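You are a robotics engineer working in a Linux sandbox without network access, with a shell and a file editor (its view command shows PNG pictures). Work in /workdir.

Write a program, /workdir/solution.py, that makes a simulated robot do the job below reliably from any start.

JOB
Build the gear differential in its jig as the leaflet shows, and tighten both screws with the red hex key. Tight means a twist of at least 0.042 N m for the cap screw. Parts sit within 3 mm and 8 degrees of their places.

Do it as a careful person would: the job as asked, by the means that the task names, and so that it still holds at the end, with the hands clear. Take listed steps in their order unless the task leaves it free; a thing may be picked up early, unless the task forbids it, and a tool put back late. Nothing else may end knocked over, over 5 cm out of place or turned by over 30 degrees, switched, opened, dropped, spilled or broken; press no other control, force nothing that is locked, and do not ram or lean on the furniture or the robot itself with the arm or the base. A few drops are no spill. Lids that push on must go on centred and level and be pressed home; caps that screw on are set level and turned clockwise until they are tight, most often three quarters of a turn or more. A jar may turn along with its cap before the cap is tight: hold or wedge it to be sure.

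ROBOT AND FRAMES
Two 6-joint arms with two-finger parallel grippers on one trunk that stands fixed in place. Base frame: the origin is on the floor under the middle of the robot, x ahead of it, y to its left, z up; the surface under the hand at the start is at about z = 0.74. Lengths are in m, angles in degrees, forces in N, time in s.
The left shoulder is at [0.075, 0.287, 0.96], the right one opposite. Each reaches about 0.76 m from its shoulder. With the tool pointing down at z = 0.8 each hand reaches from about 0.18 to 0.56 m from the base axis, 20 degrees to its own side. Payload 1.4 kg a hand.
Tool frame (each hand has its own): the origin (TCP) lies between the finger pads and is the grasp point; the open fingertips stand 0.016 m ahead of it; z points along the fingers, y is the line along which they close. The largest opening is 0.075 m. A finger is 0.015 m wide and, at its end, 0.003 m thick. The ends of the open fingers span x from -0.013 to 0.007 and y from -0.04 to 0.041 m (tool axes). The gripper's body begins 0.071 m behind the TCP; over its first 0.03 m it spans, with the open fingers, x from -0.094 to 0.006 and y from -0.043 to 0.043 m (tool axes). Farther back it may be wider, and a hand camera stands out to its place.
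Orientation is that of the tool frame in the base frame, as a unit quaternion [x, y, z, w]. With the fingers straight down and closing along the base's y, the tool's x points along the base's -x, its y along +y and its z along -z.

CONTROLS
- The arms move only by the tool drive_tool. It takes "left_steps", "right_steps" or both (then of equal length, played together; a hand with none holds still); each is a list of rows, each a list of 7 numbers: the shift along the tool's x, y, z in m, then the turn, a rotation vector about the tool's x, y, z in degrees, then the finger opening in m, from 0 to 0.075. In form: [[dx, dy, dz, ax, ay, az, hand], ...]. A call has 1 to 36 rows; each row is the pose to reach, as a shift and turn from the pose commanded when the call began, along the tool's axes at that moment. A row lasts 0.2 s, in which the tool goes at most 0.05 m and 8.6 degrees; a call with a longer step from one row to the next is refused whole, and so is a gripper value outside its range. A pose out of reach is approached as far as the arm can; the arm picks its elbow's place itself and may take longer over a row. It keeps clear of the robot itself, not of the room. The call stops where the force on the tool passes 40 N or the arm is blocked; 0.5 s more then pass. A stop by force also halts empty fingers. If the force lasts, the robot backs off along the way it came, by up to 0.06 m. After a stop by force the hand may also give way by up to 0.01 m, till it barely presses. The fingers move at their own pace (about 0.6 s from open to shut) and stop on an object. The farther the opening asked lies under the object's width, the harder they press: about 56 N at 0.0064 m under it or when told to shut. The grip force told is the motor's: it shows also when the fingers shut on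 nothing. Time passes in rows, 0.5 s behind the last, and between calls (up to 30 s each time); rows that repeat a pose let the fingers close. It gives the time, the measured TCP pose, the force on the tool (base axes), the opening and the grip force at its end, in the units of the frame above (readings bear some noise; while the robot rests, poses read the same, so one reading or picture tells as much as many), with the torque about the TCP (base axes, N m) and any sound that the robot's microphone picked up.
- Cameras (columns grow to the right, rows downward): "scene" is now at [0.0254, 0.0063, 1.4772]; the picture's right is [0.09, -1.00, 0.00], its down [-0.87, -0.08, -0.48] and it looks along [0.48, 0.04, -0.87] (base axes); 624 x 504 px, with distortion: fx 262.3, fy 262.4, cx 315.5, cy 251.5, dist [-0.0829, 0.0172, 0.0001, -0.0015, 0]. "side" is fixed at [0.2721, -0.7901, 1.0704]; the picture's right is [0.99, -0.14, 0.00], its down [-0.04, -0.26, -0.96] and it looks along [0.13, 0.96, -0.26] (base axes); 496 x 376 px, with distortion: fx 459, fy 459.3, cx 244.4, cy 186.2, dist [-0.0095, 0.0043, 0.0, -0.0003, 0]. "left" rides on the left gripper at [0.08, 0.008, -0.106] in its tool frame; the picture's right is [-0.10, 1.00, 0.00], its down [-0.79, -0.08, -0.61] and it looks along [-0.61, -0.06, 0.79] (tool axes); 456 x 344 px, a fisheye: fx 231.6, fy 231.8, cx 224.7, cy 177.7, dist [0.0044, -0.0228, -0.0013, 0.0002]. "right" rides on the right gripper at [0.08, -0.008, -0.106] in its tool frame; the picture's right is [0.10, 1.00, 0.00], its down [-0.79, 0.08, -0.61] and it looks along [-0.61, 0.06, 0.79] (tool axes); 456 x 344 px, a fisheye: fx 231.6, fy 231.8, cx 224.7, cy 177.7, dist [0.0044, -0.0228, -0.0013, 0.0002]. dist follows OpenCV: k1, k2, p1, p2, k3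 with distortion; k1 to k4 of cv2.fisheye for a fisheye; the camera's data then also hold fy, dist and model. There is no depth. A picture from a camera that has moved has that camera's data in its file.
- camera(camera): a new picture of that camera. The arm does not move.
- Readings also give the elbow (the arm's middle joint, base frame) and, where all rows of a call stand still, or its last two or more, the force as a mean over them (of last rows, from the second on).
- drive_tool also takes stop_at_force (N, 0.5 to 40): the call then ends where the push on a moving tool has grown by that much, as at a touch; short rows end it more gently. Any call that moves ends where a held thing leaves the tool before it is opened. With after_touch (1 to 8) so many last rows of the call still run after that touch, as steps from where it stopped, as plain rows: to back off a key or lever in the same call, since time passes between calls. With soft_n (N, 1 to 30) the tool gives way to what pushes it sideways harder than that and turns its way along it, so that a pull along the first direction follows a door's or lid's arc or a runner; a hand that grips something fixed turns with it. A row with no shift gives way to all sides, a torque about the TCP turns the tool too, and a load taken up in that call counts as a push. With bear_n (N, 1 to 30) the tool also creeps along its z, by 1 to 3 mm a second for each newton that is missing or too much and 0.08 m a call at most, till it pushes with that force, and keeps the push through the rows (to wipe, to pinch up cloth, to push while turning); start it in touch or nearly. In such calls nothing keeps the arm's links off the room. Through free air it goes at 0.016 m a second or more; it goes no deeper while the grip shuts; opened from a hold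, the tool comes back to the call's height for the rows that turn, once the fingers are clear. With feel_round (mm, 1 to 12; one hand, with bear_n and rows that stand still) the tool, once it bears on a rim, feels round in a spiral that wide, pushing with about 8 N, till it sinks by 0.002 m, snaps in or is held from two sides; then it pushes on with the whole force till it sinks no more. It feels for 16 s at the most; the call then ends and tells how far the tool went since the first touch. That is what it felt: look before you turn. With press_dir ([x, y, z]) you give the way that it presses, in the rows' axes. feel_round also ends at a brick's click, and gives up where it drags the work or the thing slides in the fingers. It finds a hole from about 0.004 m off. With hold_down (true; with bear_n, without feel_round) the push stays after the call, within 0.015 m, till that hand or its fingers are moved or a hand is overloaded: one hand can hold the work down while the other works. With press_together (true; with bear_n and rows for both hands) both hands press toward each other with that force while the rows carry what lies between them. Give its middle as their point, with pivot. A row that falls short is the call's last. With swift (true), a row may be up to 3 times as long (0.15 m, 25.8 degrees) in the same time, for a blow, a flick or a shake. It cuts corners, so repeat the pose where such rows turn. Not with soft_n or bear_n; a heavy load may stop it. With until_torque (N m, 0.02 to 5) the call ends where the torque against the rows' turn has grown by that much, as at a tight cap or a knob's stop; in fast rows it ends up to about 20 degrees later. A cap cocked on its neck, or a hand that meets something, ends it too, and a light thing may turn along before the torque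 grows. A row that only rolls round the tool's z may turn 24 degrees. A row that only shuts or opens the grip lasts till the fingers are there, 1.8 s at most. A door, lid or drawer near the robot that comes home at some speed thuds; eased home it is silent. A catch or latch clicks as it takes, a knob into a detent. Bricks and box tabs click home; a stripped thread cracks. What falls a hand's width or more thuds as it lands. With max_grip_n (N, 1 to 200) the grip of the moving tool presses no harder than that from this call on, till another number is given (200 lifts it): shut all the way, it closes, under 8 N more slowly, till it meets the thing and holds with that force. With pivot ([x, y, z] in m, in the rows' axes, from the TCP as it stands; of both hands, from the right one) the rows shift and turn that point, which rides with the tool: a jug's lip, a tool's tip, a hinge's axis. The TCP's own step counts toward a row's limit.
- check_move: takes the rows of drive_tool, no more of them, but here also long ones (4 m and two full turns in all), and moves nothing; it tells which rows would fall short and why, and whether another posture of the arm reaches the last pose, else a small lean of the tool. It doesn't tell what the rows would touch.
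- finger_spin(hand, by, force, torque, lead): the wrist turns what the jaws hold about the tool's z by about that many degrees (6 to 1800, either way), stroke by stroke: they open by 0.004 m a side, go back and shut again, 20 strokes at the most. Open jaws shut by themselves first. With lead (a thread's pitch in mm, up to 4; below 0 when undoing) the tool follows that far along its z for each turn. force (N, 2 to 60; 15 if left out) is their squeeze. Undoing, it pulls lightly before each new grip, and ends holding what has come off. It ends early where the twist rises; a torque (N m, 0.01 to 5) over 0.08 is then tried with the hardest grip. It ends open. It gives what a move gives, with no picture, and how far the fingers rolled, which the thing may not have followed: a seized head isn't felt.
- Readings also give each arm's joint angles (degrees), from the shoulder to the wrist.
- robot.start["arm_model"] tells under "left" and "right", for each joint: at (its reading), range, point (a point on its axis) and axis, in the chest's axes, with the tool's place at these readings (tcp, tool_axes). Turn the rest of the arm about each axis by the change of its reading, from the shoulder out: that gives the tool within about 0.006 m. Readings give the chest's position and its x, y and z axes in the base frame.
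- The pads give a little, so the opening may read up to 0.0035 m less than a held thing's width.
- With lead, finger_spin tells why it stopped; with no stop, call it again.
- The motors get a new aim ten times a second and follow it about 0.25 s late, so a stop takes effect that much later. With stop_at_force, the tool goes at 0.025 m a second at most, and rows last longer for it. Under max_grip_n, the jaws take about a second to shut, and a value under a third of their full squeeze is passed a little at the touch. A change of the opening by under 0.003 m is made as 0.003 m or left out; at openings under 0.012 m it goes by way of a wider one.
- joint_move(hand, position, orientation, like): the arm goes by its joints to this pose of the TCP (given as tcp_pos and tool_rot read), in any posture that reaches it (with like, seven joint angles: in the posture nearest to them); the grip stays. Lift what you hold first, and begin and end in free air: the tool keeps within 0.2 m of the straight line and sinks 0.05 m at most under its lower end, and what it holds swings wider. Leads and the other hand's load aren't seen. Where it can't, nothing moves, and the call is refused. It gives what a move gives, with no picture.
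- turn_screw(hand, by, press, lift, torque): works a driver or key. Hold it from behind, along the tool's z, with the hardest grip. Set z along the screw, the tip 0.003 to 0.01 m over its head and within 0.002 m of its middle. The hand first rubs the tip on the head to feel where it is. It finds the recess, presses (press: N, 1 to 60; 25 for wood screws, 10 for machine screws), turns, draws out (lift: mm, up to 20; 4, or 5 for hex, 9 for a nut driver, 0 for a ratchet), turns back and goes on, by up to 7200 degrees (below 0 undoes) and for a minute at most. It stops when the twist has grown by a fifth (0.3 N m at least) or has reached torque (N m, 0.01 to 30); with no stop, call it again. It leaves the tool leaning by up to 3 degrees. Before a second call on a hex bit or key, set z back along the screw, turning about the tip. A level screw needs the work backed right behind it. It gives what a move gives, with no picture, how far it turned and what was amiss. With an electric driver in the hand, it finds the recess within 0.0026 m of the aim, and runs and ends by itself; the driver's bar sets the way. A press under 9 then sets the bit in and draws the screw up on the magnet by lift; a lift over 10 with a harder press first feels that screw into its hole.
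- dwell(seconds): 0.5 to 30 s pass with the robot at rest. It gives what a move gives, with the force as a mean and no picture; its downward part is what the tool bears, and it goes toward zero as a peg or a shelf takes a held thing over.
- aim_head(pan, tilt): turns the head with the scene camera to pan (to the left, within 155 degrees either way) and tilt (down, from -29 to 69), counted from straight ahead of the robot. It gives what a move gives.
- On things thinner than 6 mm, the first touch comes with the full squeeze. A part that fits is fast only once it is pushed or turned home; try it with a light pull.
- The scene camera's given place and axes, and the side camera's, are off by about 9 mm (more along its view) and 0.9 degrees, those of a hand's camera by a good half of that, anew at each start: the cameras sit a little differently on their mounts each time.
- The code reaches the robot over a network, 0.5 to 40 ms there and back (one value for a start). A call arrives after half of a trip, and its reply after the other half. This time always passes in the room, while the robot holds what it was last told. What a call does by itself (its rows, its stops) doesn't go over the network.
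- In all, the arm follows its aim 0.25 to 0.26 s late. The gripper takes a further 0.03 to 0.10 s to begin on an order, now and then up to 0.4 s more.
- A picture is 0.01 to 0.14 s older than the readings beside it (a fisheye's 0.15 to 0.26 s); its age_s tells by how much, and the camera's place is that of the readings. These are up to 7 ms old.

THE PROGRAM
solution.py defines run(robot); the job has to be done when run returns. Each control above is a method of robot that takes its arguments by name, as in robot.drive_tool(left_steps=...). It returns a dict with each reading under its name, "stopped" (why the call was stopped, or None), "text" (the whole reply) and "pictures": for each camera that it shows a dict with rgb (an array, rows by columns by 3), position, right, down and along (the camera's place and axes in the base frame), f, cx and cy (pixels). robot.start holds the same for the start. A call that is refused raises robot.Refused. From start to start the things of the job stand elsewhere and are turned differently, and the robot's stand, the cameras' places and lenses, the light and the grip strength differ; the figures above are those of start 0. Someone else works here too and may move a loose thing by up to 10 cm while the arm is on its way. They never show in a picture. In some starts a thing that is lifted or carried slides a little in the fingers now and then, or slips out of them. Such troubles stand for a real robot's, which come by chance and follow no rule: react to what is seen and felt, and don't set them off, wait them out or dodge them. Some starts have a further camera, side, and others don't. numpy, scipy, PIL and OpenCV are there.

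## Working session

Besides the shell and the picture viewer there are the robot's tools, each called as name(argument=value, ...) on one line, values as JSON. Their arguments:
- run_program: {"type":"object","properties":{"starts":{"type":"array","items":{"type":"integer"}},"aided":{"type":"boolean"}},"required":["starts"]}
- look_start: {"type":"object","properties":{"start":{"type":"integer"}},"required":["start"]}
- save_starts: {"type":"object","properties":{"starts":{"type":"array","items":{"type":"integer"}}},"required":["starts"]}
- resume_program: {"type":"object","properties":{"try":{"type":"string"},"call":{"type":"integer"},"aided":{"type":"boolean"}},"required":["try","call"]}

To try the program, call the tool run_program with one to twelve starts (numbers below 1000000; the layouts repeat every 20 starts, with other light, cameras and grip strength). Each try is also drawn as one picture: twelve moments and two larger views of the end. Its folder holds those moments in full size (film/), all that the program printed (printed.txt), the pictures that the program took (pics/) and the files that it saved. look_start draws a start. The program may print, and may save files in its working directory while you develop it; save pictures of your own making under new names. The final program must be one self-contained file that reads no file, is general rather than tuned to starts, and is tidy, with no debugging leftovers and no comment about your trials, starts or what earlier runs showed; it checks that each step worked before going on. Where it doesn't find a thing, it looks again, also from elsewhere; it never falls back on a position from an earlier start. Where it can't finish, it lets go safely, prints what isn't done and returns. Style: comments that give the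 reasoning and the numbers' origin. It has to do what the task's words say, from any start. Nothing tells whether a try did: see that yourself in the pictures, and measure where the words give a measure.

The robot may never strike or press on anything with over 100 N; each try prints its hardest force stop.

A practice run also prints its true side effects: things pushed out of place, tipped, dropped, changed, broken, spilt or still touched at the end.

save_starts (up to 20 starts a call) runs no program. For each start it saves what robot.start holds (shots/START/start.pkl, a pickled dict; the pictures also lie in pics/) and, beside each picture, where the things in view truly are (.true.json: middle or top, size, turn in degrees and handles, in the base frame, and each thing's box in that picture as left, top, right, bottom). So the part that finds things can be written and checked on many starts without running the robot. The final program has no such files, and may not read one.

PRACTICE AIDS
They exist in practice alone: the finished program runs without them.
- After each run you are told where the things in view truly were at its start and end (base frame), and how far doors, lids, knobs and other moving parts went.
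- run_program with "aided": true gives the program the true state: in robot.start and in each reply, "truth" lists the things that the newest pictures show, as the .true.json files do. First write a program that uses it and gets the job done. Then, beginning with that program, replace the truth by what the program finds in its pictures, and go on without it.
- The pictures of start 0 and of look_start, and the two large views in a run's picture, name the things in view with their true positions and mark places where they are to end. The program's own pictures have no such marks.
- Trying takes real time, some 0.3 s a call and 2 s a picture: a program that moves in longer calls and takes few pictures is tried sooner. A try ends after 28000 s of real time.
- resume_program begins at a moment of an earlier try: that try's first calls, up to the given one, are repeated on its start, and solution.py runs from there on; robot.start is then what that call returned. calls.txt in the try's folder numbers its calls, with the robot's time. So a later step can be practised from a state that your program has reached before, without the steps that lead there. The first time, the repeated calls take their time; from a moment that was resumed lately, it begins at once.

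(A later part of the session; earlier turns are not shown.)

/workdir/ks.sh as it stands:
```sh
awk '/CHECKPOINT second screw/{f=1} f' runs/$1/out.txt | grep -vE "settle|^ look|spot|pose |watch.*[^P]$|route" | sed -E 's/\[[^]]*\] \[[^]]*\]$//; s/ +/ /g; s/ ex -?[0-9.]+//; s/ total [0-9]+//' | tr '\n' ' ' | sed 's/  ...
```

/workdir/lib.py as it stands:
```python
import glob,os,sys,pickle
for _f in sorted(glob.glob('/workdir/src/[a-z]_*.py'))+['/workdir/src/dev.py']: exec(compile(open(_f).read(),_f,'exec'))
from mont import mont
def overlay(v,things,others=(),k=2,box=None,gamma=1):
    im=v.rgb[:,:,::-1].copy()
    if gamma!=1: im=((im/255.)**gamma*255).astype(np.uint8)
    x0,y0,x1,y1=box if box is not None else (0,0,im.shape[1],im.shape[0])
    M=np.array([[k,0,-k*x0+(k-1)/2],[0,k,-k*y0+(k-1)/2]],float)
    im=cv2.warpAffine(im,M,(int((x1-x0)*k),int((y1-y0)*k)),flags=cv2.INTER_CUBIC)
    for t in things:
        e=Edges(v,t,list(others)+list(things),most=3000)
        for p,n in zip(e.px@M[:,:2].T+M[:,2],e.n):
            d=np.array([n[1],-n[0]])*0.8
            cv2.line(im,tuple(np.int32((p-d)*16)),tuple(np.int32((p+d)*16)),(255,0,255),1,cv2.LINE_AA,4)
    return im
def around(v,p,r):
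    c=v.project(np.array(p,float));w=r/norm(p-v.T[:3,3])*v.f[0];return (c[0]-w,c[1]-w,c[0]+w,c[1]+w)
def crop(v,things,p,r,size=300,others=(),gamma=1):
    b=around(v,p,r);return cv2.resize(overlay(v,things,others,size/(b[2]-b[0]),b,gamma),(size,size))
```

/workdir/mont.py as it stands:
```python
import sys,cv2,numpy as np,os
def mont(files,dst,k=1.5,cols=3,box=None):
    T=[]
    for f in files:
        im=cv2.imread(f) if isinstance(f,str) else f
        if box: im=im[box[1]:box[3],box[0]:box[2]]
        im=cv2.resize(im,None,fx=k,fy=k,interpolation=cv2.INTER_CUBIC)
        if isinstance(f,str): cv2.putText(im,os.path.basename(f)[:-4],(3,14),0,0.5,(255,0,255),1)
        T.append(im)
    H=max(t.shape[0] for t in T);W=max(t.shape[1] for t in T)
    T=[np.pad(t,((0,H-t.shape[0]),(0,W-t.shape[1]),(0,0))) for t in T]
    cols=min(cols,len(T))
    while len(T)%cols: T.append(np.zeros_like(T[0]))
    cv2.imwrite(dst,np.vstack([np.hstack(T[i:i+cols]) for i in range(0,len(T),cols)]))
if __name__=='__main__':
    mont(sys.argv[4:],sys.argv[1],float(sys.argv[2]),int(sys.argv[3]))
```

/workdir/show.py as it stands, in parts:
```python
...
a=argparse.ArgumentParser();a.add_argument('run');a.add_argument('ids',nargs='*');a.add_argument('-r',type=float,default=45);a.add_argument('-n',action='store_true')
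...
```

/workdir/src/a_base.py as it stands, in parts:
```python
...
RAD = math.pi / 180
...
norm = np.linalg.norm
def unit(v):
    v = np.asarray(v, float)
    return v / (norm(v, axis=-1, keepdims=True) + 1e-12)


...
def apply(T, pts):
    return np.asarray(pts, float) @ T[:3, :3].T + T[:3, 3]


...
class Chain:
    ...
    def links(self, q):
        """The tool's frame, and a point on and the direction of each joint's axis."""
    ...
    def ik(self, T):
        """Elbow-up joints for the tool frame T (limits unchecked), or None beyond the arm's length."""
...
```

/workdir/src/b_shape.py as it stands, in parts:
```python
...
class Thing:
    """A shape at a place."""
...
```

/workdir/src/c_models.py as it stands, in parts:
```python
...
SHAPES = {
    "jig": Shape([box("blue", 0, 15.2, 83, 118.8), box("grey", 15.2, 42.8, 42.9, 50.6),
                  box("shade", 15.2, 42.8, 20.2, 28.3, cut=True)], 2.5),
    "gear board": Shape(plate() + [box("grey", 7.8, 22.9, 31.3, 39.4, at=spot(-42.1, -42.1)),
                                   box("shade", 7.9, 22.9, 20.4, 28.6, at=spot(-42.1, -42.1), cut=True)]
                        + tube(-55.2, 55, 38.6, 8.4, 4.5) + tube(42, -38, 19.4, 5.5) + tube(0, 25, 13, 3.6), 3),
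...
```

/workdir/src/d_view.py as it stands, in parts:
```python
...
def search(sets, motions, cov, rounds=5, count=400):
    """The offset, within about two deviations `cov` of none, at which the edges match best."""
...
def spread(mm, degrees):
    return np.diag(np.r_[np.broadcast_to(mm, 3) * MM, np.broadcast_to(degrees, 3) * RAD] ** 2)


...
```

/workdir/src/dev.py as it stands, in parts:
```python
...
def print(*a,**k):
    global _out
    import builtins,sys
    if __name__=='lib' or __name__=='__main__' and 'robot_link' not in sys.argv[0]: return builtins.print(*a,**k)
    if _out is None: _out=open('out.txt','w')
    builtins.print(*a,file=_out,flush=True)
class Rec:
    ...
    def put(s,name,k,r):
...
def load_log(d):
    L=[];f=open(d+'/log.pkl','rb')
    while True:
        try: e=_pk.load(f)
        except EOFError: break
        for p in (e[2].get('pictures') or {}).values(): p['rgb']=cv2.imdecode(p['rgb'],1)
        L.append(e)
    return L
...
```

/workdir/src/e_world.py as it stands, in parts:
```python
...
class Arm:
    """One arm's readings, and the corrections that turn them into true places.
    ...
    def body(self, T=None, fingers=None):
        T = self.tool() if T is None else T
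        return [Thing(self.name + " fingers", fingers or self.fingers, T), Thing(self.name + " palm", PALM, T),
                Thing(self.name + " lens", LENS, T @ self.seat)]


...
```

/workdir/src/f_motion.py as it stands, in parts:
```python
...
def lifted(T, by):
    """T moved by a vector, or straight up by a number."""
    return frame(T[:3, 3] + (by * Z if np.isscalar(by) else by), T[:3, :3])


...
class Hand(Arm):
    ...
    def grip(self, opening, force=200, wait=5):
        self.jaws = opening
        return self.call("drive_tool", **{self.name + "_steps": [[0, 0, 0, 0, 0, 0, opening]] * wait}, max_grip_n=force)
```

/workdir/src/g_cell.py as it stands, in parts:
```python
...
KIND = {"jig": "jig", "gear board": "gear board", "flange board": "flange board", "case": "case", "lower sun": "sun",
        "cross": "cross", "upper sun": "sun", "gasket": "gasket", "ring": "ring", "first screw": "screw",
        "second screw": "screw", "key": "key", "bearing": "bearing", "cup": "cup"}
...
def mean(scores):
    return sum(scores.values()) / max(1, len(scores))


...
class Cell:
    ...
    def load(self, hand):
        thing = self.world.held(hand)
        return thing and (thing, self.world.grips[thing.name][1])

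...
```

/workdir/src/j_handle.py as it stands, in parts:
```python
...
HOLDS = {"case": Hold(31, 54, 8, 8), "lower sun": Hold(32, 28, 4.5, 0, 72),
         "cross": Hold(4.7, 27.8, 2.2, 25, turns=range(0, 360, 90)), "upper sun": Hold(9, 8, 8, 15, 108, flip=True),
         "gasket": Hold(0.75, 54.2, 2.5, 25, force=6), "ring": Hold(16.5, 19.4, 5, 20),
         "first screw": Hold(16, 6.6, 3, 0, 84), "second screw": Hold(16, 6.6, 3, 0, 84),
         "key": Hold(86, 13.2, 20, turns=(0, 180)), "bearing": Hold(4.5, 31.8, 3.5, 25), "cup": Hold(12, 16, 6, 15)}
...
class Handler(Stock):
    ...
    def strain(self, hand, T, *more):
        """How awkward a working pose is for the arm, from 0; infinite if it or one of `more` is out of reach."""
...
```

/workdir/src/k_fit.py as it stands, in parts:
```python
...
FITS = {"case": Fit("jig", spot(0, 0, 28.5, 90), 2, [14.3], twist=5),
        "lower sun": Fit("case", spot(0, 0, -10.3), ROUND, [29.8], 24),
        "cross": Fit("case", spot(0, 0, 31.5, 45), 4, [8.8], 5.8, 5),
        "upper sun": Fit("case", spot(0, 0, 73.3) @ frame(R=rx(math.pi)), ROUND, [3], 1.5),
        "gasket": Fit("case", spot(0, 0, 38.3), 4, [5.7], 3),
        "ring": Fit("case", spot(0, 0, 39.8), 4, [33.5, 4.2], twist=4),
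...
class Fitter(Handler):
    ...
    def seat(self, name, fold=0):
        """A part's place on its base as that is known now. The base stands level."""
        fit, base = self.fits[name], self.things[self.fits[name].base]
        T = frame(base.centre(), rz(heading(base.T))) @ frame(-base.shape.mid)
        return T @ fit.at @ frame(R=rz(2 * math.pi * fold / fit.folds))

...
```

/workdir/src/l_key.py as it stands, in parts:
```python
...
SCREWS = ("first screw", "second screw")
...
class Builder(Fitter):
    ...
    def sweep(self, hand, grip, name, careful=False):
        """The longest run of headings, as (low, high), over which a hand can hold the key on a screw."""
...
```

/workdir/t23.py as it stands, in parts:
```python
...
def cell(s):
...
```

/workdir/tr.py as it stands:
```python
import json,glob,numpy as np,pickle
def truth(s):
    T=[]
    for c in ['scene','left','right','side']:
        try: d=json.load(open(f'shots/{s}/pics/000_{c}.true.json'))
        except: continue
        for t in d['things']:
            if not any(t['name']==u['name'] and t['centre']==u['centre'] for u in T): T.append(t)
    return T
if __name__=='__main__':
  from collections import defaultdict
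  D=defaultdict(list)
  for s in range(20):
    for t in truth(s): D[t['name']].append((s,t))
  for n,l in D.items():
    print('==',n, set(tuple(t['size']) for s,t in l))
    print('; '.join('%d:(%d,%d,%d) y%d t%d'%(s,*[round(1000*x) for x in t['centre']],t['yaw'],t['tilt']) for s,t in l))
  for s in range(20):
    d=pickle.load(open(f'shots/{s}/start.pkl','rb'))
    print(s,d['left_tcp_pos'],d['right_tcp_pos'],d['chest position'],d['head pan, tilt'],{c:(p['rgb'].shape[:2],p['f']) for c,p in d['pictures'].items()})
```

resume_program(try="033_start64", call=84, aided=true)

```text
start 64: the program ran to its end; ended at 231 s after 26 calls; force stops 0; side effects: dif case is still touched; picture: runs/035_start64/film.png
truly, at the start (base frame, m): differential case middle [0.435, 0.044, 0.766], turned 11.0 degrees; sun gear middle [0.465, 0.32, 0.759], turned -108.0 degrees; planet cross middle [0.546, 0.165, 0.755], turned -80.0 degrees; sun gear middle [0.548, 0.23, 0.767], turned -90.0 degrees; gasket middle [0.444, -0.2, 0.758], turned -89.0 degrees; ring gear middle [0.565, -0.152, 0.758], turned -15.0 degrees; hub bearing middle [0.432, -0.27, 0.76], turned -89.0 degrees; drive cup middle [0.386, 0.223, 0.748], turned 90.0 degrees; cap screw middle [0.514, -0.363, 0.749], turned -110.0 degrees; gear board middle [0.493, 0.175, 0.759], turned -90.0 degrees; differential jig middle [0.505, -0.03, 0.761], turned -90.0 degrees; red hex key middle [0.546, -0.291, 0.795], turned -89.0 degrees; flange board middle [0.49, -0.244, 0.762], turned -89.0 degrees; towel tray middle [0.425, -0.845, 0.755], turned -90.0 degrees
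truly, at the end (base frame, m): differential case middle [0.335, -0.04, 0.805], turned -66.0 degrees; sun gear middle [0.465, 0.32, 0.759], turned -108.0 degrees; planet cross middle [0.546, 0.165, 0.755], turned -80.0 degrees; sun gear middle [0.548, 0.23, 0.767], turned -90.0 degrees; gasket middle [0.444, -0.2, 0.758], turned -89.0 degrees; ring gear middle [0.565, -0.152, 0.758], turned -15.0 degrees; hub bearing middle [0.432, -0.27, 0.76], turned -89.0 degrees; drive cup middle [0.386, 0.223, 0.748], turned 90.0 degrees; cap screw middle [0.45, -0.157, 0.757], turned 169.0 degrees; cap screw middle [0.514, -0.363, 0.749], turned -110.0 degrees; differential jig middle [0.505, -0.03, 0.761], turned -90.0 degrees; flange board middle [0.49, -0.244, 0.762], turned -89.0 degrees; gear board middle [0.493, 0.175, 0.759], turned -90.0 degrees; red hex key middle [0.546, -0.291, 0.795], turned -89.0 degrees
```

```bash
cd /workdir; cut -c1-220 runs/035_start64/out.txt
```

```text
t0 182.8 [41.4, 32.3, 0.0, 103.0, 35.9, 88.4, -1.0] [0.3345, -0.0532, 0.8073] [0.7, -0.1, -1.1]
long hold 17 186.7 [29.2, 70.7, 0.0, 29.6, 73.4, 91.9, 12.6] [0.4981, -0.0501, 0.8184] [2.4, 2.2, -1.4]
    truth [([0.497, -0.036, 0.812], 1)] 0.204
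  dwell 187.7 [29.2, 70.6, 0.0, 29.4, 73.1, 91.9, 12.7] [0.5006, -0.0486, 0.8206] [3.3, 1.3, 2.2]
    truth [([0.491, -0.04, 0.805], 2)] 0.217
back 192.7 [41.3, 30.9, 0.0, 102.7, 36.7, 89.1, -0.5] [0.3373, -0.0535, 0.8163] [-0.7, 0.3, -0.9]
no hold 10 195.2 [29.3, 69.3, 0.0, 31.2, 71.9, 91.8, 12.1] [0.5017, -0.048, 0.824] [-2.7, -2.4, -1.8]
    truth [([0.519, -0.024, 0.838], 4)] 0.226
  dwell 196.3 [29.2, 71.5, 0.0, 29.1, 73.8, 91.9, 12.6] [0.4967, -0.051, 0.8138] [2.9, 2.2, -0.9]
    truth [([0.506, -0.031, 0.818], 1)] 0.216
back 201.2 [41.2, 31.2, 0.0, 102.1, 37.1, 89.1, -0.4] [0.3392, -0.0523, 0.817] [-1.2, 0.1, -0.5]
half speed 23 206.7 [29.5, 67.5, 0.0, 31.7, 71.3, 91.6, 12.3] [0.5039, -0.0435, 0.8368] [0.7, 0.6, -0.2]
    truth [([0.495, -0.035, 0.82], 0)] 0.224
  dwell 207.7 [29.5, 67.4, 0.0, 32.5, 71.1, 91.7, 12.4] [0.502, -0.0446, 0.8342] [0.8, 1.3, -0.5]
    truth [([0.495, -0.035, 0.82], 0)] 0.203
back 212.7 [41.1, 31.1, 0.0, 102.5, 36.9, 89.0, -0.4] [0.3383, -0.0537, 0.8163] [-0.2, -0.4, -0.5]
slow end 19 217.0 [29.5, 68.2, 0.0, 31.0, 71.8, 91.6, 12.4] [0.5032, -0.0442, 0.8333] [-0.3, 0.1, -1.0]
    truth [([0.496, -0.035, 0.82], 2)] 0.206
  dwell 218.0 [29.5, 68.3, 0.0, 30.8, 71.8, 91.6, 12.4] [0.5036, -0.0436, 0.834] [0.4, 0.6, -1.1]
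    truth [([0.496, -0.035, 0.82], 2)] 0.218
back 223.0 [41.1, 31.3, 0.0, 102.2, 37.1, 88.9, -0.4] [0.3382, -0.0534, 0.8161] [-0.1, -0.6, 0.7]
short 10 225.5 [31.8, 58.8, 0.0, 46.9, 64.7, 91.3, 9.6] [0.4788, -0.0361, 0.8438] [-0.6, -0.1, -0.7]
    truth [([0.475, -0.023, 0.831], 3)] 0.204
  dwell 226.5 [31.8, 58.8, 0.0, 46.9, 64.8, 91.3, 9.6] [0.4786, -0.0362, 0.8436] [-1.8, -0.8, -0.1]
    truth [([0.475, -0.023, 0.831], 3)] 0.207
back 230.7 [41.2, 30.9, 0.0, 102.6, 37.0, 89.0, -0.3] [0.3374, -0.054, 0.817] [-0.5, -0.1, -0.7]
```

```bash
cd /workdir
cat > t31.py <<'E'
from lib import *
import pickle,re
st=load_log('runs/033_start64')[0][2];arm=Arm(st,'left');ch=arm.chain
P=pickle.load(open('runs/034_start64/probe.pkl','rb'))
B=[];OK=[]
for A,T,t in P:
    if 'every row' in t: OK.append(T);continue
    m=re.search(r"short: row 2 \(row 2: the arm would meet the robot's body; short by ([0-9.]+) m",t)
    if m: B.append(lifted(T,unit([.07,0,.06])*float(m[1])))
print(len(B),len(OK))
from scipy.optimize import least_squares
def sd(p,xf,zt):
    d=np.stack([p[...,0]-xf,p[...,2]-zt],-1);return norm(np.maximum(d,0),axis=-1)+np.minimum(d.max(-1),0)
def pts(T):
    q=ch.ik(T);l=ch.links(q)[1]
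    return [apply(t.T,t.shape.skin) for t in arm.body(T,SHAPES['open'])]+[np.r_[np.linspace(l[2],l[3],6),np.linspace(l[3],l[4],3)]]
PB=[pts(T) for T in B];PO=[pts(T) for T in OK]
def dist(p,xf,zt):
    return np.array([sd(s,xf,zt).min() for s in p[:3]]+[np.hypot(*np.concatenate(p[:3])[:,:2].T).min(),np.hypot(*p[3][:,:2].T).min(),np.hypot(*(np.concatenate(p[:3])[:,:2]-[.06,.3]).T).min()])
for xf,zt in ((.15,.80),(.15,.82),(.13,.82),(.13,.8),(.16,.82),(.16,.84),(.14,.84)):
    D=np.array([dist(p,xf,zt) for p in PB]);O=np.array([dist(p,xf,zt) for p in PO])
    m=D[:,:3].min(1);print(xf,zt,np.percentile(m,[5,25,50,75,95,100]).round(3),'ok',np.percentile(O[:,:3].min(1),[0,5,25,50]).round(3))
D=np.array([dist(p,.15,.82) for p in PB])
for T,d in sorted(zip(B,D),key=lambda z:-z[1][:3].min())[:110:3]: print((T[:3,3]*1e3).round().astype(int),(ch.ik(T)/RAD).round().astype(int),(d*1e3).round().astype(int))
E
python3 t31.py
```

```text
206 287
0.15 0.8 [0.02  0.035 0.042 0.054 0.083 0.138] ok [0.005 0.029 0.05  0.067]
0.15 0.82 [0.015 0.021 0.029 0.038 0.067 0.118] ok [-0.008  0.019  0.039  0.054]
0.13 0.82 [0.021 0.035 0.046 0.05  0.08  0.118] ok [0.011 0.03  0.05  0.067]
0.13 0.8 [0.036 0.046 0.056 0.064 0.095 0.138] ok [0.017 0.043 0.064 0.08 ]
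0.16 0.82 [0.005 0.016 0.023 0.032 0.062 0.118] ok [-0.012  0.015  0.031  0.048]
0.16 0.84 [-0.003  0.005  0.011  0.016  0.046  0.098] ok [-0.019  0.002  0.019  0.036]
0.14 0.84 [0.001 0.02  0.028 0.03  0.061 0.098] ok [-0.002  0.01   0.032  0.048]
[251 177 942] [-40 -41 147  32 -12 -10] [139 145 118 215 269  58]
[245 322 877] [ -9 -13 141  44 -22 -16] [100 124 111 278 306  44]
[241 310 850] [ 18  -7 143  40  18   8] [ 81  92  94 326 301  46]
[234 352 882] [ 14 -18 141  45  -7 -17] [ 76 122 125 287 285  41]
[192 258 908] [ 34 -31 152  69  54  89] [ 82  83  55 278 237  42]
[253 157 832] [-53  12 131  41 -12  54] [ 45  43 157 169 229 179]
[203  -2 872] [-57   2 132  14  20  16] [ 43  98  71 142 214 176]
[197 -56 868] [-62  40  79  64  12 -10] [ 42 112 139 143 192 263]
[182 208 884] [ -68  -36  154   60  -41 -109] [ 41  85  64 113 221  59]
[186  65 881] [-62  -7 134  34  11  43] [ 41 104 120 100 196 168]
[ 272 -132  841] [-74  43  81  46 -14  88] [ 48  41 201 169 144 398]
[207 252 853] [-16  11 129  67  17  85] [ 40 109 134 250 308 112]
[206 141 842] [-63  13 127  60  -5 100] [ 40  47 177 139 188 152]
[175 408 869] [ 24 -24 150  47 -30 -55] [ 40  96  80 285 265  75]
[171 175 858] [ -18    0  142   61   15 -107] [ 40  84 144 206 304  77]
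[232 126 849] [-45 -26 165   0   9  34] [ 39  48  45 167 256 105]
[215 172 857] [-57 -20 153  26 -22  -3] [ 38  61  72 169 219  42]
[ 227 -137  848] [-74  28 106   9 -13   5] [ 38  52  41 138 139 300]
[201 308 790] [  7   9 147  32   3   0] [ 37  48  69 304 330  37]
[238 -58 830] [-69  31 100  39   0  54] [ 37  59 149 153 165 322]
[202 321 855] [-24 -31 159  45 -40 -65] [ 36  64  37 212 298  59]
[223 -32 857] [-72  10 129  11  -6  48] [ 36  54 119 104 151 246]
[190  85 884] [-41 -24 155  21  12 -82] [ 36  77 136  96 267 118]
[239   4 828] [-68  22 116  29 -13  20] [ 35  42  86 143 170 206]
[240 -89 828] [-72  41  86  43 -16   7] [ 35  41  78 162 150 285]
[207  72 868] [-70   2 131  32 -24  -8] [ 35  72  92 105 157 121]
[208 193 843] [-49 -20 154  38 -28 -81] [ 34  62  52 123 244 101]
[208 285 870] [  2 -58 163  51  -8 -87] [ 33  72 103 203 298  26]
[208 175 819] [-36 -15 157  18   2 -13] [ 33  55  47 206 278  38]
[228 264 830] [ -4 -26 160  32  -6 -73] [ 33  49  73 203 304  87]
[210  19 857] [-70  43  81  76 -22 -26] [ 32  53 124  99 161 240]
[263  88 788] [-53  27 119  39   2  72] [ 36  31 167 167 228 235]
[252 -81 820] [-71  26 117   4 -11  31] [ 30  30  82 136 157 275]
[215 154 850] [-40 -19 151  34  19  90] [ 30  68 143 184 270 126]
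[195 -86 828] [-73  32  98  39 -18 -57] [ 29  56  56  59 147 315]
[212 -30 857] [-72  24 104  41 -11  16] [ 29  74 110 127 149 225]
[197 -49 839] [-70  27 103  40 -13 -45] [ 28  66  76  55 161 262]
```

```bash
cd /workdir && cat >> t31.py <<'E'
print('sharp')
def sb(p,xf,zt): return min(np.maximum(s[:,0]-xf,s[:,2]-zt).min() for s in p[:3])
for xf,zt in ((.17,.865),(.175,.87),(.175,.865),(.18,.87),(.18,.875),(.185,.875)):
    m=np.array([sb(p,xf,zt) for p in PB]);o=np.array([sb(p,xf,zt) for p in PO]);post=np.array([np.hypot(*(np.concatenate(p[:3])[:,:2]-[.06,.3]).T).min() for p in PB])
    print(xf,zt,np.percentile(m[post>.065],[25,50,75,90,100]).round(3),'lost',(o<0).mean().round(2))
E
python3 t31.py | sed -n '/sharp/,$p'; for s in 61 62; do echo == $s; sed -n '/CHECKPOINT ring/,/CHECKPOINT second screw/p' runs/033_start$s/out.txt | grep -E "trying again|Not done|^plan|CHECKPOINT|THING|inspect|stop|sound|set down|gripped|home|hover|touch|down|screw [0-9]" | sed -E 's/(jig|gear board|flange board|case) [0-9.]+( \[[^]]*\] v[0-9.]+ m[0-9]+)?\|?//g' | cut -c1-150 | head -58; done
```

```text
sharp
0.17 0.865 [-0.012 -0.006 -0.006 -0.005 -0.002] lost 0.27
0.175 0.87 [-0.017 -0.011 -0.011 -0.01  -0.007] lost 0.37
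0.175 0.865 [-0.016 -0.01  -0.009 -0.006 -0.002] lost 0.32
0.18 0.87 [-0.021 -0.015 -0.014 -0.011 -0.007] lost 0.42
0.18 0.875 [-0.022 -0.016 -0.016 -0.015 -0.012] lost 0.45
0.185 0.875 [-0.026 -0.02  -0.019 -0.016 -0.012] lost 0.51
== 61
=== CHECKPOINT ring call 348 t 609.5 real 981 cpu 112 MB 278
 look 350 right first screw 0.87 [ 1.8 -1.2 -2.2  0.5 -0.2  0. ] v1.2 m1 
 look 352 right first screw 0.82 [ 0.1  1.3 -1.9 -0.2  0.1 -0. ] v0.9 m1 
 look 354 right first screw 0.89 [ 1.3  0.5 -2.9 -0.3 -0.3 -0. ] v0.7 m1 
  THING first screw found 1.18 [ 293.5 -259.   755.5] tilt 0 yaw 1 | truth [-0.5  0.   1.5] tilt 0 yaw -130
plan first screw right 0.71 [ -1.  18. 138.  25.  -2.  60.] [ 52.  54.  59.  67.  -3. -37.] 0.023 lean 0 [ 0.  0. 13.] to [354.  56. 806.] tilt 0
 look 356 right first screw 0.86 [ 1.4 -2.3 -5.6  0.2 -0.3 -0. ] v1.1 m1 
 look 358 right first screw 0.89 [ 1.1 -1.6 -3.2  0.2 -0.1  0. ] v0.8 m1 
 look 360 right first screw 0.88 [ 0.9 -1.2 -2.2 -0.   0.3  0. ] v0.7 m1 
 look 369 right first screw 0.87 [ 0.8 -1.1 -2.2  0.   0.2  0. ] v0.6 m1 
gripped 0.0054 [ 0.1  0.1 -0.8  0.9 -0.2  0.1]
 look 375 right first screw 0.66 [ 0.3  0.1 -0.4 -0.1 -0.4 -0. ] v1.1 m0 
   hover 0 [ 0.7  0.4 12.4  0.1 -0.5 -1.6]
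 touch [-0.4 -1.6  6.6 -0.5  0.1 -1.7]
 down [ 0.1 -0.5  7.1 -0.2 -0.  -0.2] [0.9 1.4 2.5]
 look 393 left first screw 0.45 [ 0.4 -1.3  0.9  0.  -0.3  0. ] v1.9 m1 
   hover 1 [ 0.6  0.4 12.9  0.1  0.   0.9]
 touch [-0.3 -0.7  4.4 -0.5  0.6  0.9]
 down [ 0.5 -0.   0.8 -0.2  0.  -0. ] [ 0.3 -0.1 -1. ]
   home [-0.3  0.6  0.4 -0.2 -0.  -0.2] [0.2 0.5 0.5]
 look 407 right ring 0.73|first screw 0.62 [ 0.9 -0.2 -1.3  0.2 -0.3  0. ] v1.0 m0 
 look 409 right ring 0.59|first screw 0.71 [-0.1  1.9 -2.6  0.5  0.1 -0. ] v0.9 m1 
   inspect 0: 0.67 [ 0.5 -0.8 -0.2 -2.5 -1.4  0. ]
  THING first screw placed [355.   42.  814.5] tilt 0 yaw 150 | truth [0.  1.  0.5] tilt 0 yaw 18
=== CHECKPOINT first screw call 409 t 715.9 real 1117 cpu 121 MB 278
 look 411 right second screw 0.87 [ 0.8 -1.8 -4.   0.1 -0.1  0. ] v1.1 m1 
 look 413 right ring 0.78|second screw 0.86 [ 0.1  1.7 -3.  -0.4 -0.3  0. ] v0.8 m1 
 look 415 right second screw 0.86 [ 1.2  1.4 -3.7 -0.2  0.4 -0. ] v0.6 m2 
  THING second screw found 1.19 [ 359.8 -134.4  755.8] tilt 0 yaw 1 | truth [ 0.2 -0.6  1.2] tilt 0 yaw -175
plan second screw left 1.01 [-51.  69.  43.  66.   2. -97.] [-50.  45.  74.  59.   2.  40.] 0.023 lean 0 [ 0. -0. 13.] to [353.  11. 806.] tilt 0
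 look 418 left ring 0.86|second screw 0.90 [ 0.5  0.4 -0.9  0.6  0.7 -0. ] v1.0 m0 
 look 420 left ring 0.66|second screw 0.88 [ 0.2  0.1 -0.3 -0.2  0.1 -0. ] v0.6 m0 
 look 424 left second screw 0.83 [ 0.3  0.2 -0.6 -0.5 -0.4  0. ] v0.6 m0 
 look 430 left second screw 0.76 [ 0.   0.   0.  -0.2  0.  -0. ] v0.6 m0 
gripped 0.0051 [-0.9 -0.1  1.4  1.6 -0.6 -0.2]
 look 440 left second screw 0.67 [ 0.2 -0.6 -0.5  0.5 -0.4  0. ] v1.1 m3 
   hover 0 [ 0.7 -0.8 12.2 -0.3  0.6 -2.3]
 touch [-0.8  0.3  6.6  0.3  1.1 -2.4]
 down [-0.1  0.4  7.3 -0.2 -0.2  0.2] [-1.1  1.6  2.5]
 look 457 right second screw 0.66 [0.7 3.8 3.1 0.6 0.6 0. ] v1.8 m5 
   hover 1 [ 0.6 -0.7 11.5  0.2 -0.3 -1.9]
 touch [ 0.2 -0.3  9.9  0.4 -0.1 -1.9]
 down [ 0.9 -0.2 10.2 -0.  -0.3 -0.3] [-0.4  0.3  5.9]
   hover 2 [ 1.1 -0.4 10.8 -0.2 -0.  -2.4]
 touch [ 0.7 -0.5  9.5 -0.1  0.  -2.5]
 down [ 1.1 -0.4 10.1 -0.1 -0.5  0. ] [-0.2 -0.9  4.5]
   hover 3 [ 0.  -1.1 12.9 -0.3  0.6 -2.8]
 touch [-0.6 -0.6  9.7 -0.1  0.8 -2.8]
 down [-0.3 -0.7 10.4  0.1 -0.4  0.1] [-0.2 -0.8  5.8]
   hover 4 [ 0.6 -0.  11.8  0.1 -0.7  2.6]
 touch [-1.7  1.9  2.9  1.1 -0.   2.5]
 down [-0.5  1.2  1.2  0.3  0.   0.1] [-1.1  0.2 -1. ]
   home [0.1 1.  1.  0.5 0.2 0. ] [-0.4 -0.6  1.4]
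 look 504 left ring 0.60|second screw 0.73 [-0.2 -0.6 -1.1 -0.2  0.   0. ] v1.2 m0 
 look 506 left ring 0.71|second screw 0.70 [-0.3 -0.3  0.1  0.4 -0.7  0. ] v0.8 m1 
   inspect 0: 0.70 [ 0.6 -0.3  2.3 -9.3 -1.1  0. ]
  THING second screw placed [354.6  -1.9 814.6] tilt 0 yaw -135 | truth [ 0.4 -0.1  0.4] tilt 0 yaw 51
the second screw does not sit right; trying again
== 62
=== CHECKPOINT ring call 339 t 573.4 real 990 cpu 85 MB 293
 look 341 right first screw 0.89 [ 0.3 -1.8 -4.  -0.1 -0.  -0. ] v1.2 m1 
 look 343 right first screw 0.85 [ 0.9  1.3 -2.3 -0.4  0.1  0. ] v0.9 m1 
 look 345 right first screw 0.87 [ 1.5 -0.1 -3.1  0.5 -0.2  0. ] v0.7 m1 
  THING first screw found 1.18 [ 318.3 -321.3  755.6] tilt 0 yaw 1 | truth [ 0.7 -0.7  1.4] tilt 0 yaw 89
plan first screw right 0.66 [-13.  23. 129.  29.  -1.  49.] [ 48.  44.  76.  60.  -2. -40.] 0.023 lean 0 [ 0.  0. 13.] to [363.  -1. 806.] tilt 0
 look 347 right first screw 0.93 [ 1.1 -1.6 -4.2 -0.1 -0.1  0. ] v1.2 m1 
 look 349 right first screw 0.89 [ 0.9 -1.1 -2.5 -0.2  0.1  0. ] v0.8 m1 
 look 351 right first screw 0.88 [ 0.4 -0.6 -1.  -0.1  0.2  0. ] v0.7 m0 
 look 357 right first screw 0.90 [ 0.4 -0.2 -0.4  0.7 -0.1  0. ] v0.7 m2 
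gripped 0.0051 [ 0.1  0.1 -0.4  0.1  0.1 -0.1]
 look 359 right first screw 0.75 [ 0.2 -0.1 -0.2  0.1 -0.1 -0. ] v1.3 m0 
   hover 0 [ 0.7  0.6 11.3 -0.9 -0.2  1.6]
 touch [-0.7 -0.8  5.8 -1.4  0.4  1.5]
 down [-1.  -0.7  1.3 -0.3  0.2 -0.1] [-0.4 -1.5  0. ]
   home [-0.5 -0.5  1.1 -0.2  0.1 -0. ] [-1.8 -1.9 -0.2]
 look 379 right ring 0.66|first screw 0.31 [-0.1 -0.1  0.1  0.2  0.1  0. ] v1.2 m0 
 look 381 right ring 0.59|first screw 0.16 [ 0.1 -0.3  0.4 -0.1  0.1  0. ] v0.9 m0 
   inspect 0: 0.61 [ 2.4 -1.6  1.5 -1.7  1.3 -0. ]
  THING first screw placed [354.7  -7.8 814.7] tilt 0 yaw 150 | truth [ 1.3 -0.2  2.3] tilt 14 yaw -123 BAD
=== CHECKPOINT first screw call 381 t 647.0 real 1100 cpu 91 MB 293
 look 383 right ring 0.55|second screw 0.89 [ 0.7 -0.5 -1.5 -0.3 -0.   0. ] v1.1 m0 
 look 385 right ring 0.82|second screw 0.83 [-0.1  0.1  0.3 -0.6  0.   0. ] v0.8 m1 
 look 387 right ring 0.66|second screw 0.92 [ 0.7  0.5 -1.8 -0.  -0.3 -0. ] v0.6 m0 
  THING second screw found 1.05 [ 377.8 -139.9  748. ] tilt 0 yaw 1 | truth [ 0.2 -0.1  1. ] tilt 0 yaw -110
plan second screw right 1.48 [26. 42. 98. 41. -1. -2.] [ 33.  31. 100.  50.  -1.  95.] 0.023 lean 0 [ 0. -0. 13.] to [363. -45. 806.] tilt 0
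 look 389 right ring 0.74|second screw 0.90 [ 0.1 -0.1  0.2 -0.2 -0.1  0. ] v1.1 m0 
 look 391 right ring 0.80|second screw 0.84 [-0.1  0.   0.3 -0.2 -0.1  0. ] v0.7 m0 
 look 393 right ring 0.83|second screw 0.78 [ 0.2  0.2 -0.3 -0.1  0.3  0. ] v0.6 m0 
 look 397 right ring 0.83|second screw 0.77 [ 0.   0.1 -0.   0.1 -0.1 -0. ] v0.6 m0 
gripped 0.0051 [ 0.1  0.2  0.8 -0.1  0.1 -0.2]
 look 399 right ring 0.83|second screw 0.66 [-0.1  0.1  0.3  0.2 -0.2 -0. ] v1.2 m0 
   hover 0 [ 0.8  0.2 11.9  0.1  0.5 -1.8]
 touch [-0.8 -0.9  5.6 -0.4  1.2 -1.7]
 down [ 0.5 -0.3  2.   0.1  0.   0. ] [-0.2  0.3 -0.2]
   home [ 0.5  0.1 -1.3  0.2  0.1 -0.2] [-0.2 -0.3  1.6]
 look 420 right ring 0.64|second screw 0.63 [ 0.   0.3 -0.5  0.  -0.5 -0. ] v1.2 m1 
 look 422 right ring 0.69|second screw 0.06 [ 0.   0.  -0.1  0.1 -0.  -0. ] v0.8 m0 
   inspect 0: 0.42 [-0.6  0.1  6.  -6.7 -3.2  0. ]
   inspect 4: 0.42 [-0.   0.4  6.3 -5.5 -5.4  0. ]
   inspect 9: 0.41 [ 0.3  0.5  6.9 -4.1 -7.4 -0. ]
  THING second screw placed [354.6 -52.2 814.7] tilt 0 yaw -90 | truth [ 0.4 -0.8  0.3] tilt 0 yaw 159
the second screw does not sit right; trying again
 look 425 right ring 0.57|second screw 0.61 [ 0.1  0.  -0.3  0.3 -0.   0. ] v1.3 m0 
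 look 427 right ring 0.53|second screw 0.26 [ 0.   0.1 -0.5  0.5  0.1  0. ] v1.0 m0 
 look 429 right ring 0.58|second screw 0.12 [-0.   0.  -0.1  0.3  0.4 -0. ] v0.9 m0 
plan second screw left 1.01 [-53.  46.  71.  54.   2.  35.] [-54.  56.  54.  68.   1.  35.] 0.023 lean 0 [ 0.  0. 13.] to [363. -46. 806.] tilt 0
 look 432 left ring 0.57|second screw 0.34 [ 0.1 -0.9 -2.2 -2.1  0.5  0.1] v0.9 m1 
 look 434 left ring 0.50|second screw 0.12 [ 0.2  0.1 -0.1 -0.8  0.1 -0.1] v0.9 m1 
the second screw is no longer where it was; trying again
 look 438 right ring 0.59|second screw 0.60 [-0.2 -0.1  0.1 -0.  -0.4  0. ] v0.8 m0 
 look 440 right ring 0.51|second screw 0.34 [ 0.3 -0.1  0.5 -0.2 -1.8  0.1] v0.9 m1 
 look 442 right ring 0.59|second screw 0.07 [-0.  -0.   0.   0.1  0.1 -0. ] v0.7 m0 
plan second screw left 1.47 [-55.  40.  82.  47.   2.  63.] [-54.  56.  54.  68.   1.  35.] 0.023 lean 0 [ 0. -0. 13.] to [363. -46. 805.] tilt 0
 look 445 left ring 0.64|second screw 0.25 [-0.1 -0.5 -0.9 -0.3  0.  -0. ] v0.7 m0 
 look 447 left ring 0.62|second screw 0.19 [ 0.  -0.  -0.1 -0.2  0.5 -0.1] v0.8 m0 
 look 450 left ring 0.59|second screw 0.12 [0.1 0.2 0.3 0.4 0.2 0. ] v0.9 m0 
 look 454 left ring 0.57|second screw 0.13 [ 0.   0.1  0.4  0.8 -0.3  0.1] v0.9 m0 
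```

```bash
cd /workdir && python3 show.py 033_start61 407 409 504 506 -r 22 -n -t ring -z 0 -s 300 -c 4 -o /tmp/a1.png; python3 show.py 033_start62 379 381 420 422 -r 22 -n -t ring -s 300 -c 4 -o /tmp/a2.png; cat show.py
```

```text
[407, 409, 504, 506]
[379, 381, 420, 422]
"""show.py run ids|all|a-b [-r radius_mm (0: whole picture)] [-n no overlay] [-s size] [-c cols] [-t thing]"""
from lib import *
import argparse
a=argparse.ArgumentParser();a.add_argument('run');a.add_argument('ids',nargs='*');a.add_argument('-r',type=float,default=45);a.add_argument('-n',action='store_true')
a.add_argument('-s',type=int,default=320);a.add_argument('-c',type=int,default=4);a.add_argument('-t');a.add_argument('-o',default='view/a.png');a.add_argument('-b',action='store_true');a.add_argument('-g',type=float,default=0.8);a.add_argument('-z',type=float,default=0);a=a.parse_args()
d=glob.glob('runs/%s*'%a.run)[0];have=sorted(int(os.path.basename(f)[:4]) for f in glob.glob(d+'/v/*.pkl'))
ids=[]
for s in a.ids or ['0-99999']:
    lo,hi=(s.split('-')*2)[:2];ids+=[i for i in have if int(lo)<=i<=int(hi)]
ims=[]
for i in ids:
    v,th,wanted,tool=dev_load(d+'/v/%04d.pkl'%i);T={t.name:t for t in th}
    for plain in([True,False] if a.b else [a.n]):
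        draw=[] if plain else th+v.own[:1]+[t for t in v.own if 'fingers' in t.name]
        if a.r==0: im=overlay(v,draw,k=a.s/320,box=(0,0,456,270),gamma=a.g)
        else:
            n=a.t or (wanted[0] if wanted else 'jig');im=crop(v,draw,(T[n].centre() if n in T else T['jig'].centre())+a.z*1e-3*Z,a.r*1e-3,a.s,gamma=a.g)
        cv2.putText(im,str(i),(3,14),0,0.5,(0,0,255),1);ims.append(im)
mont(ims,a.o,1,a.c);print(ids)
```

```bash
cd /workdir && python3 show.py 033_start61 407 409 504 506 -r 34 -n -t ring -s 320 -c 4 -g 0.6 -o /tmp/a1.png; python3 show.py 033_start62 379 381 420 422 -r 34 -n -t ring -s 320 -c 4 -g 0.6 -o /tmp/a2.png; python3 show.py 033_start62 379 381 420 422 -r 34 -t ring -s 320 -c 4 -g 0.6 -o /tmp/a3.png; python3 -c "
import cv2,numpy as np
cv2.imwrite('view/a.png',np.vstack([cv2.imread('/tmp/a%d.png'%i) for i in (1,2,3)]))"
```

```text
[407, 409, 504, 506]
[379, 381, 420, 422]
[379, 381, 420, 422]
```

View /workdir/view/a.png

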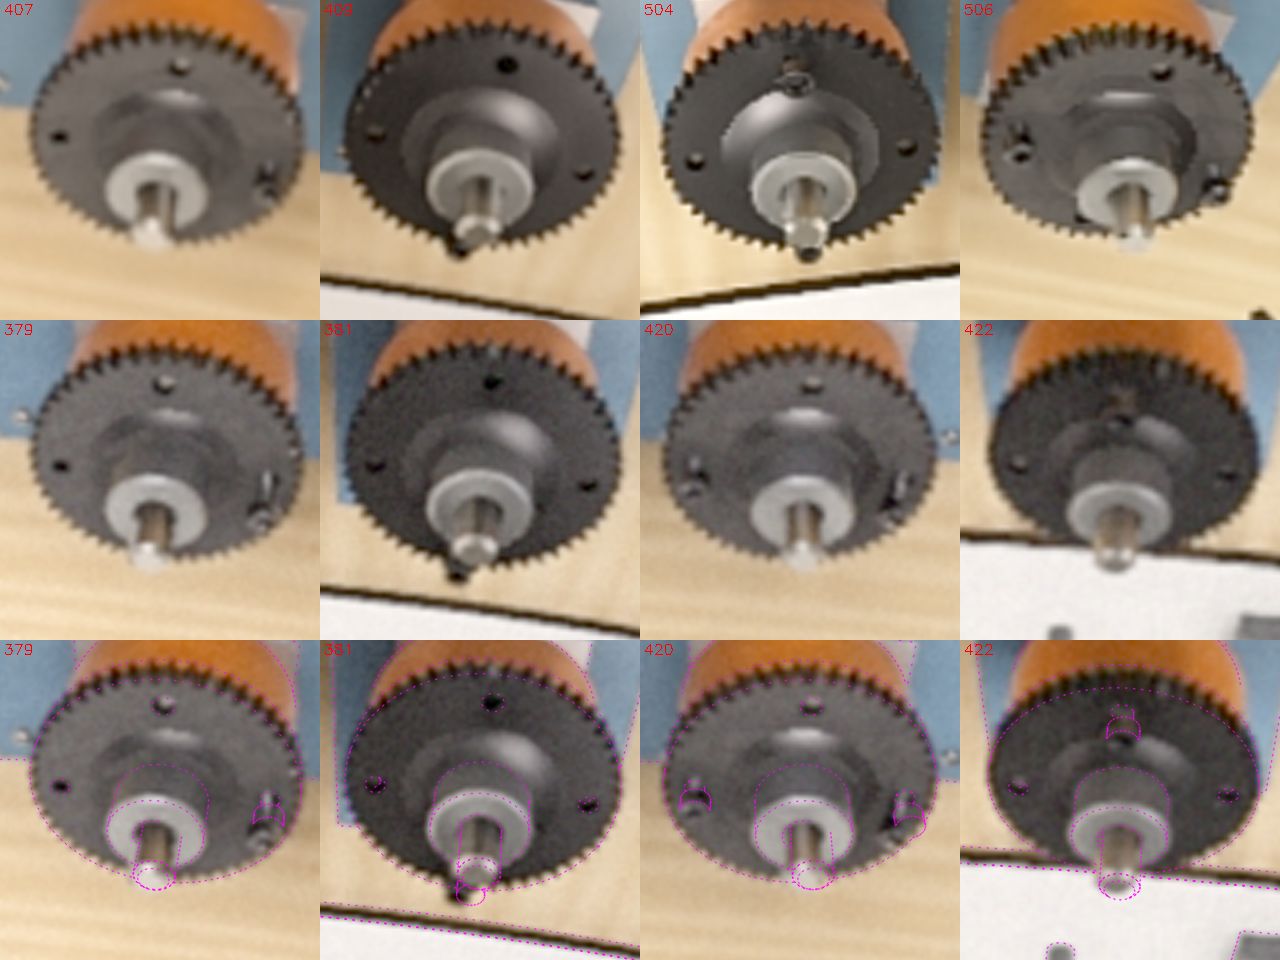

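```bash
cd /workdir && W=260 bash ks.sh 033_start66 | head -24; cat > t32.py <<'E'
from t23 import *
for s in range(20):
    c=cell(s)
    if 'key' not in c.things or 'jig' not in c.things: print(s,'-');continue
    for name in list(FITS)[:8]: c.world.put(Thing(name,SHAPES[KIND[name]],c.seat(name)),spread(1,1))
    key=c.things['key'];o=''
    for h in c.hands:
        o+=' | '+h.name[0]
        for lean in (-45,-30,-15,0,15,30,45,60):
            ok=any(c.strain(h,key.T@HOLDS['key'].grip(t,lean),lifted(key.T@HOLDS['key'].grip(t,lean),.045))<9 for t in (0,180))
            g=HOLDS['key'].grip(0,lean)
            if ok: o+=' %d:%s'%(lean,'/'.join('%d'%round((b-a)/RAD) for a,b in (c.sweep(h,g,n) for n in SCREWS)))
    print(s,(c.things['jig'].T[:2,3]*1e3).round().astype(int),(key.T[:2,3]*1e3).round().astype(int),o,flush=True)
E
python3 t32.py
```

```text
=== CHECKPOINT second screw call 693 t 1150.9 real 2026 cpu 151 MB 293 THING key found 0.80 [ 511.2 -150.4 793.1] tilt 0 yaw 87 | truth [-1.2 -0.6 1.9] tilt 0 yaw -93 plan key left 7.09 [-37. 71. 42. 23. 46. 38.] [-37. 70. 41. 25. 46. 38.] 0.029 lean 60 [ 0. 0
#0 miss 0 start 215 aim [-0.4 0.6 -0.2] touch [-0.3 -0.2 -2.7] 194 [-0.5 0.7 -3.7] 0.71 in 174 [-1.1 0.4 -4.1] 0.60 in 134 [-1.1 0.2 -4.5] 0.59 in 94 [-0.5 0.1 -4.1] 0.68 in 90 [-0.3 -0.1 -4.4] 0.47 in truth [('cap', 0.814, 115.0, 0), ('red', 0.868, -88.0, 1)]
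#1 miss 0 start 211 aim [-0.4 -0.8 -0.6] touch [-0.6 -0.2 -1.5] 191 [-2.3 2.6 -0.9] 0.60 
#2 miss 1 start 172 aim [-0.3 -0.7 -0.6] touch [-0.4 0.1 -1.5] 154 [ 0.6 1.2 -2.4] 0.63 in 114 [ 0.1 0.3 -3.8] 0.65 in 90 [ 0.4 0.2 -4. ] 0.53 in truth [('cap', 0.814, 53.0, 0), ('red', 0.868, -88.0, 1)] 
#3 miss 0 start 212 aim [-0.2 -1.8 -0.8] touch [-3.5 0.6 -8.9] 192 [-3.9 1.9 -8.4] 0.28 
#4 miss 1 start 172 aim [-0.1 -2. -0.8] touch [-0.7 -0.4 -1.6] 154 [ 1.3 1.6 -2.9] 0.79 in 134 [ 0.6 1.3 -4. ] 0.77 in 114 [ 0.2 1.5 -3.7] 0.71 in 94 [ 0.3 1.5 -3.7] 0.61 in 90 [-0.2 -0.5 -3.6] 0.16 in truth [('cap', 0.814, -7.0, 0), ('red', 0.868, -88.0, 2)] 
#5 miss 0 start 211 aim [-0.3 -2.1 -0.8] touch [-4.8 0.9 -8.7] 191 [-6.2 3.5 -8.4] 0.36 
#6 miss 1 start 171 aim [-0.1 -2.1 -0.9] touch [-0.1 0.2 -1.4] 155 [ 1.4 2.3 -1.7] 0.71 
#7 miss 2 start 195 aim [ 0.1 -2.4 -0.9] touch [-4.9 1.8 -9. ] 176 [-6. 4.3 -8.5] 0.67 
#8 miss 3 start 157 aim [-0.2 -2.4 -0.9] touch [-0.5 0.1 -1.5] 136 [ 1.6 1.4 -3.3] 0.59 in 96 [ 0.7 1.2 -3.6] 0.69 in 90 [ 0.6 1.3 -3.5] 0.48 in truth [('cap', 0.814, -64.0, 0), ('red', 0.868, -88.0, 2)] 
#9 miss 0 start 211 aim [-0.2 -2.4 -0.8] touch [-5.1 1.1 -8.6] 192 [-9.2 5.2 -8.4] 0.71 
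#10 miss 1 start 172 aim [ 0. -2.6 -0.8] touch [-5.1 2.2 -8.6] 154 [-3.6 4.5 -8.4] 1.01 
#11 miss 2 start 195 aim [ 0.1 -2.9 -0.8] touch [-6. 2.6 -8.5] 176 [-7. 5.2 -8.4] 0.48 
#12 miss 3 start 156 aim [-0.1 -3. -0.8] touch [-1.1 0.3 -1.4] 137 [ 1. 1.3 -1.1] 0.34 117 [ 1.6 1.3 -2.9] 0.43 in 90 [ 0.6 0.9 -3.3] 0.18 in truth [('cap', 0.814, -112.0, 0), ('red', 0.867, -88.0, 2)] 
#13 miss 0 start 211 aim [-0. -3.1 -0.7] touch [-4.8 0.1 -8.5] 191 [-7.3 2.6 -8.2] 0.33 
#14 miss 1 start 171 aim [ 0.5 -3.2 -0.7] touch [-5.6 2.4 -8.5] 152 [-4.6 3.6 -8.8] 0.60 
#15 miss 2 start 193 aim [ 0.5 -3.3 -0.7] touch [-5. 2.1 -8.5] 172 [-5.7 4.9 -8.1] 0.57 
#16 miss 3 start 213 aim [ 0.6 -3.2 -0.7] touch [-4.2 -0.2 -8.5] 194 [-6.4 2.2 -8.2] 0.36 
#17 miss 4 start 174 aim [ 0.8 -3.3 -0.8] touch [-1.3 -0.3 -1.4] 155 [ 1.1 0.7 -0.9] 0.64 135 [ 1.9 1.6 -3.5] 0.59 
#18 miss 5 start 176 aim [ 0.7 -3.2 -0.8] touch [-4.5 2.5 -8.4] 156 [-4.2 5.2 -7.8] 0.65 
#19 miss 6 start 197 aim [ 0.8 -3.4 -0.8] touch [-4.4 1.6 -8.5] 176 [-5. 2.8 -8.1] 0.42 observed [-2.6 0.9 -0.6 0.4 1.2 -0.1] at point [-2.6 0.9 -0.6] 
#20 miss 7 start 156 aim [ 0.7 -3.9 -0.8] touch [-0.7 0.7 -2. ] 136 [ 2.6 1.9 -1.7] 0.60 
#21 miss 8 start 177 aim [ 1. -3.6 -0.8] touch [-0.9 0.4 -1.6] 156 [-0.8 3.6 -1.2] 0.77 
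#22 miss 9 start 197 aim [ 0.9 -3.5 -0.8] touch [-3.9 1.9 -9.2] 178 [-3.9 3.1 -8.7] 0.27 
0 [355  20] [ 389 -218]  | l 45:185/180 60:130/130 | r -45:30/35 -30:35/40 -15:35/50 0:60/230 15:210/220 30:180/200 45:170/180 60:130/130
1 [355  20] [ 397 -229]  | l 45:185/180 60:130/130 | r -45:30/35 -30:35/40 -15:35/50 0:60/230 15:210/220 30:180/200 45:170/180
2 [355 -30] [ 419 -292]  | l | r -45:35/40 -30:40/50 -15:50/65 0:230/230 15:220/220 30:200/210 45:180/190
3 [355 -30] [ 413 -272]  | l 60:130/130 | r -45:35/40 -30:40/50 -15:50/65 0:230/235 15:220/220 30:200/210 45:180/190 60:130/130
4 [505 -30] [ 547 -291]  | l | r -30:10/20 -15:0/15 0:-5/-5 15:-5/20 30:115/145
5 [455 -80] [ 484 -327]  | l | r -45:25/30 -30:30/35 -15:35/40 0:45/85 15:195/220 30:175/185 45:165/175 60:135/130
6 [455 120] [ 514 -153]  | l 60:130/135 | r -45:-5/5 -30:-5/0 -15:-5/-5 0:-5/-5 15:-5/-5 30:-5/65 45:90/120 60:115/130
7 [355  20] [ 433 -241]  | l 60:130/130 | r -45:30/35 -30:35/40 -15:35/50 0:60/230 15:210/220 30:180/200 45:170/180 60:130/130
8 -
9 [455 120] [ 522 -141]  | l 60:130/135 | r -45:-5/5 -30:-5/0 -15:-5/-5 0:-5/-5 15:-5/-5 30:-5/65 45:90/120 60:115/130
10 [405  20] [ 461 -215]  | l 60:130/135 | r -45:20/30 -30:25/35 -15:25/35 0:10/55 15:150/205 30:160/180 45:160/170 60:130/130
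11 [355 -30] [ 424 -291]  | l | r -45:35/40 -30:40/50 -15:50/65 0:230/230 15:220/220 30:200/210 45:180/190
12 [405 -80] [ 461 -337]  | l | r -45:35/35 -30:40/45 -15:50/60 0:230/235 15:220/220 30:200/210 45:180/180 60:130/130
13 [355 -30] [ 395 -269]  | l 60:130/130 | r -45:35/40 -30:40/50 -15:50/65 0:230/230 15:220/220 30:200/210 45:180/190
14 [405  70] [ 467 -191]  | l 60:130/130 | r -45:15/20 -30:15/20 -15:10/20 0:-5/5 15:-5/150 30:130/160 45:145/160 60:135/130
15 [355 -30] [ 421 -284]  | l | r -45:35/40 -30:40/50 -15:50/65 0:230/230 15:220/220 30:200/210 45:180/190
16 [355  70] [ 410 -188]  | l 45:180/185 60:120/130 | r -45:25/30 -30:25/35 -15:25/35 0:10/55 15:145/210 30:155/180 45:155/170 60:135/130
17 [355  20] [ 411 -238]  | l 60:130/130 | r -45:30/35 -30:35/40 -15:35/50 0:60/230 15:210/220 30:180/200 45:170/180 60:130/130
18 [505 -30] [ 512 -273]  | l | r -45:15/20 -30:15/20 -15:0/15 0:-5/-5 15:-5/25 30:115/145 45:135/150
19 [355  70] [ 380 -176]  | l 30:200/205 45:180/185 60:120/130 | r -45:25/30 -30:25/35 -15:25/35 0:10/55 15:145/210 30:155/180 45:155/170 60:135/130
```

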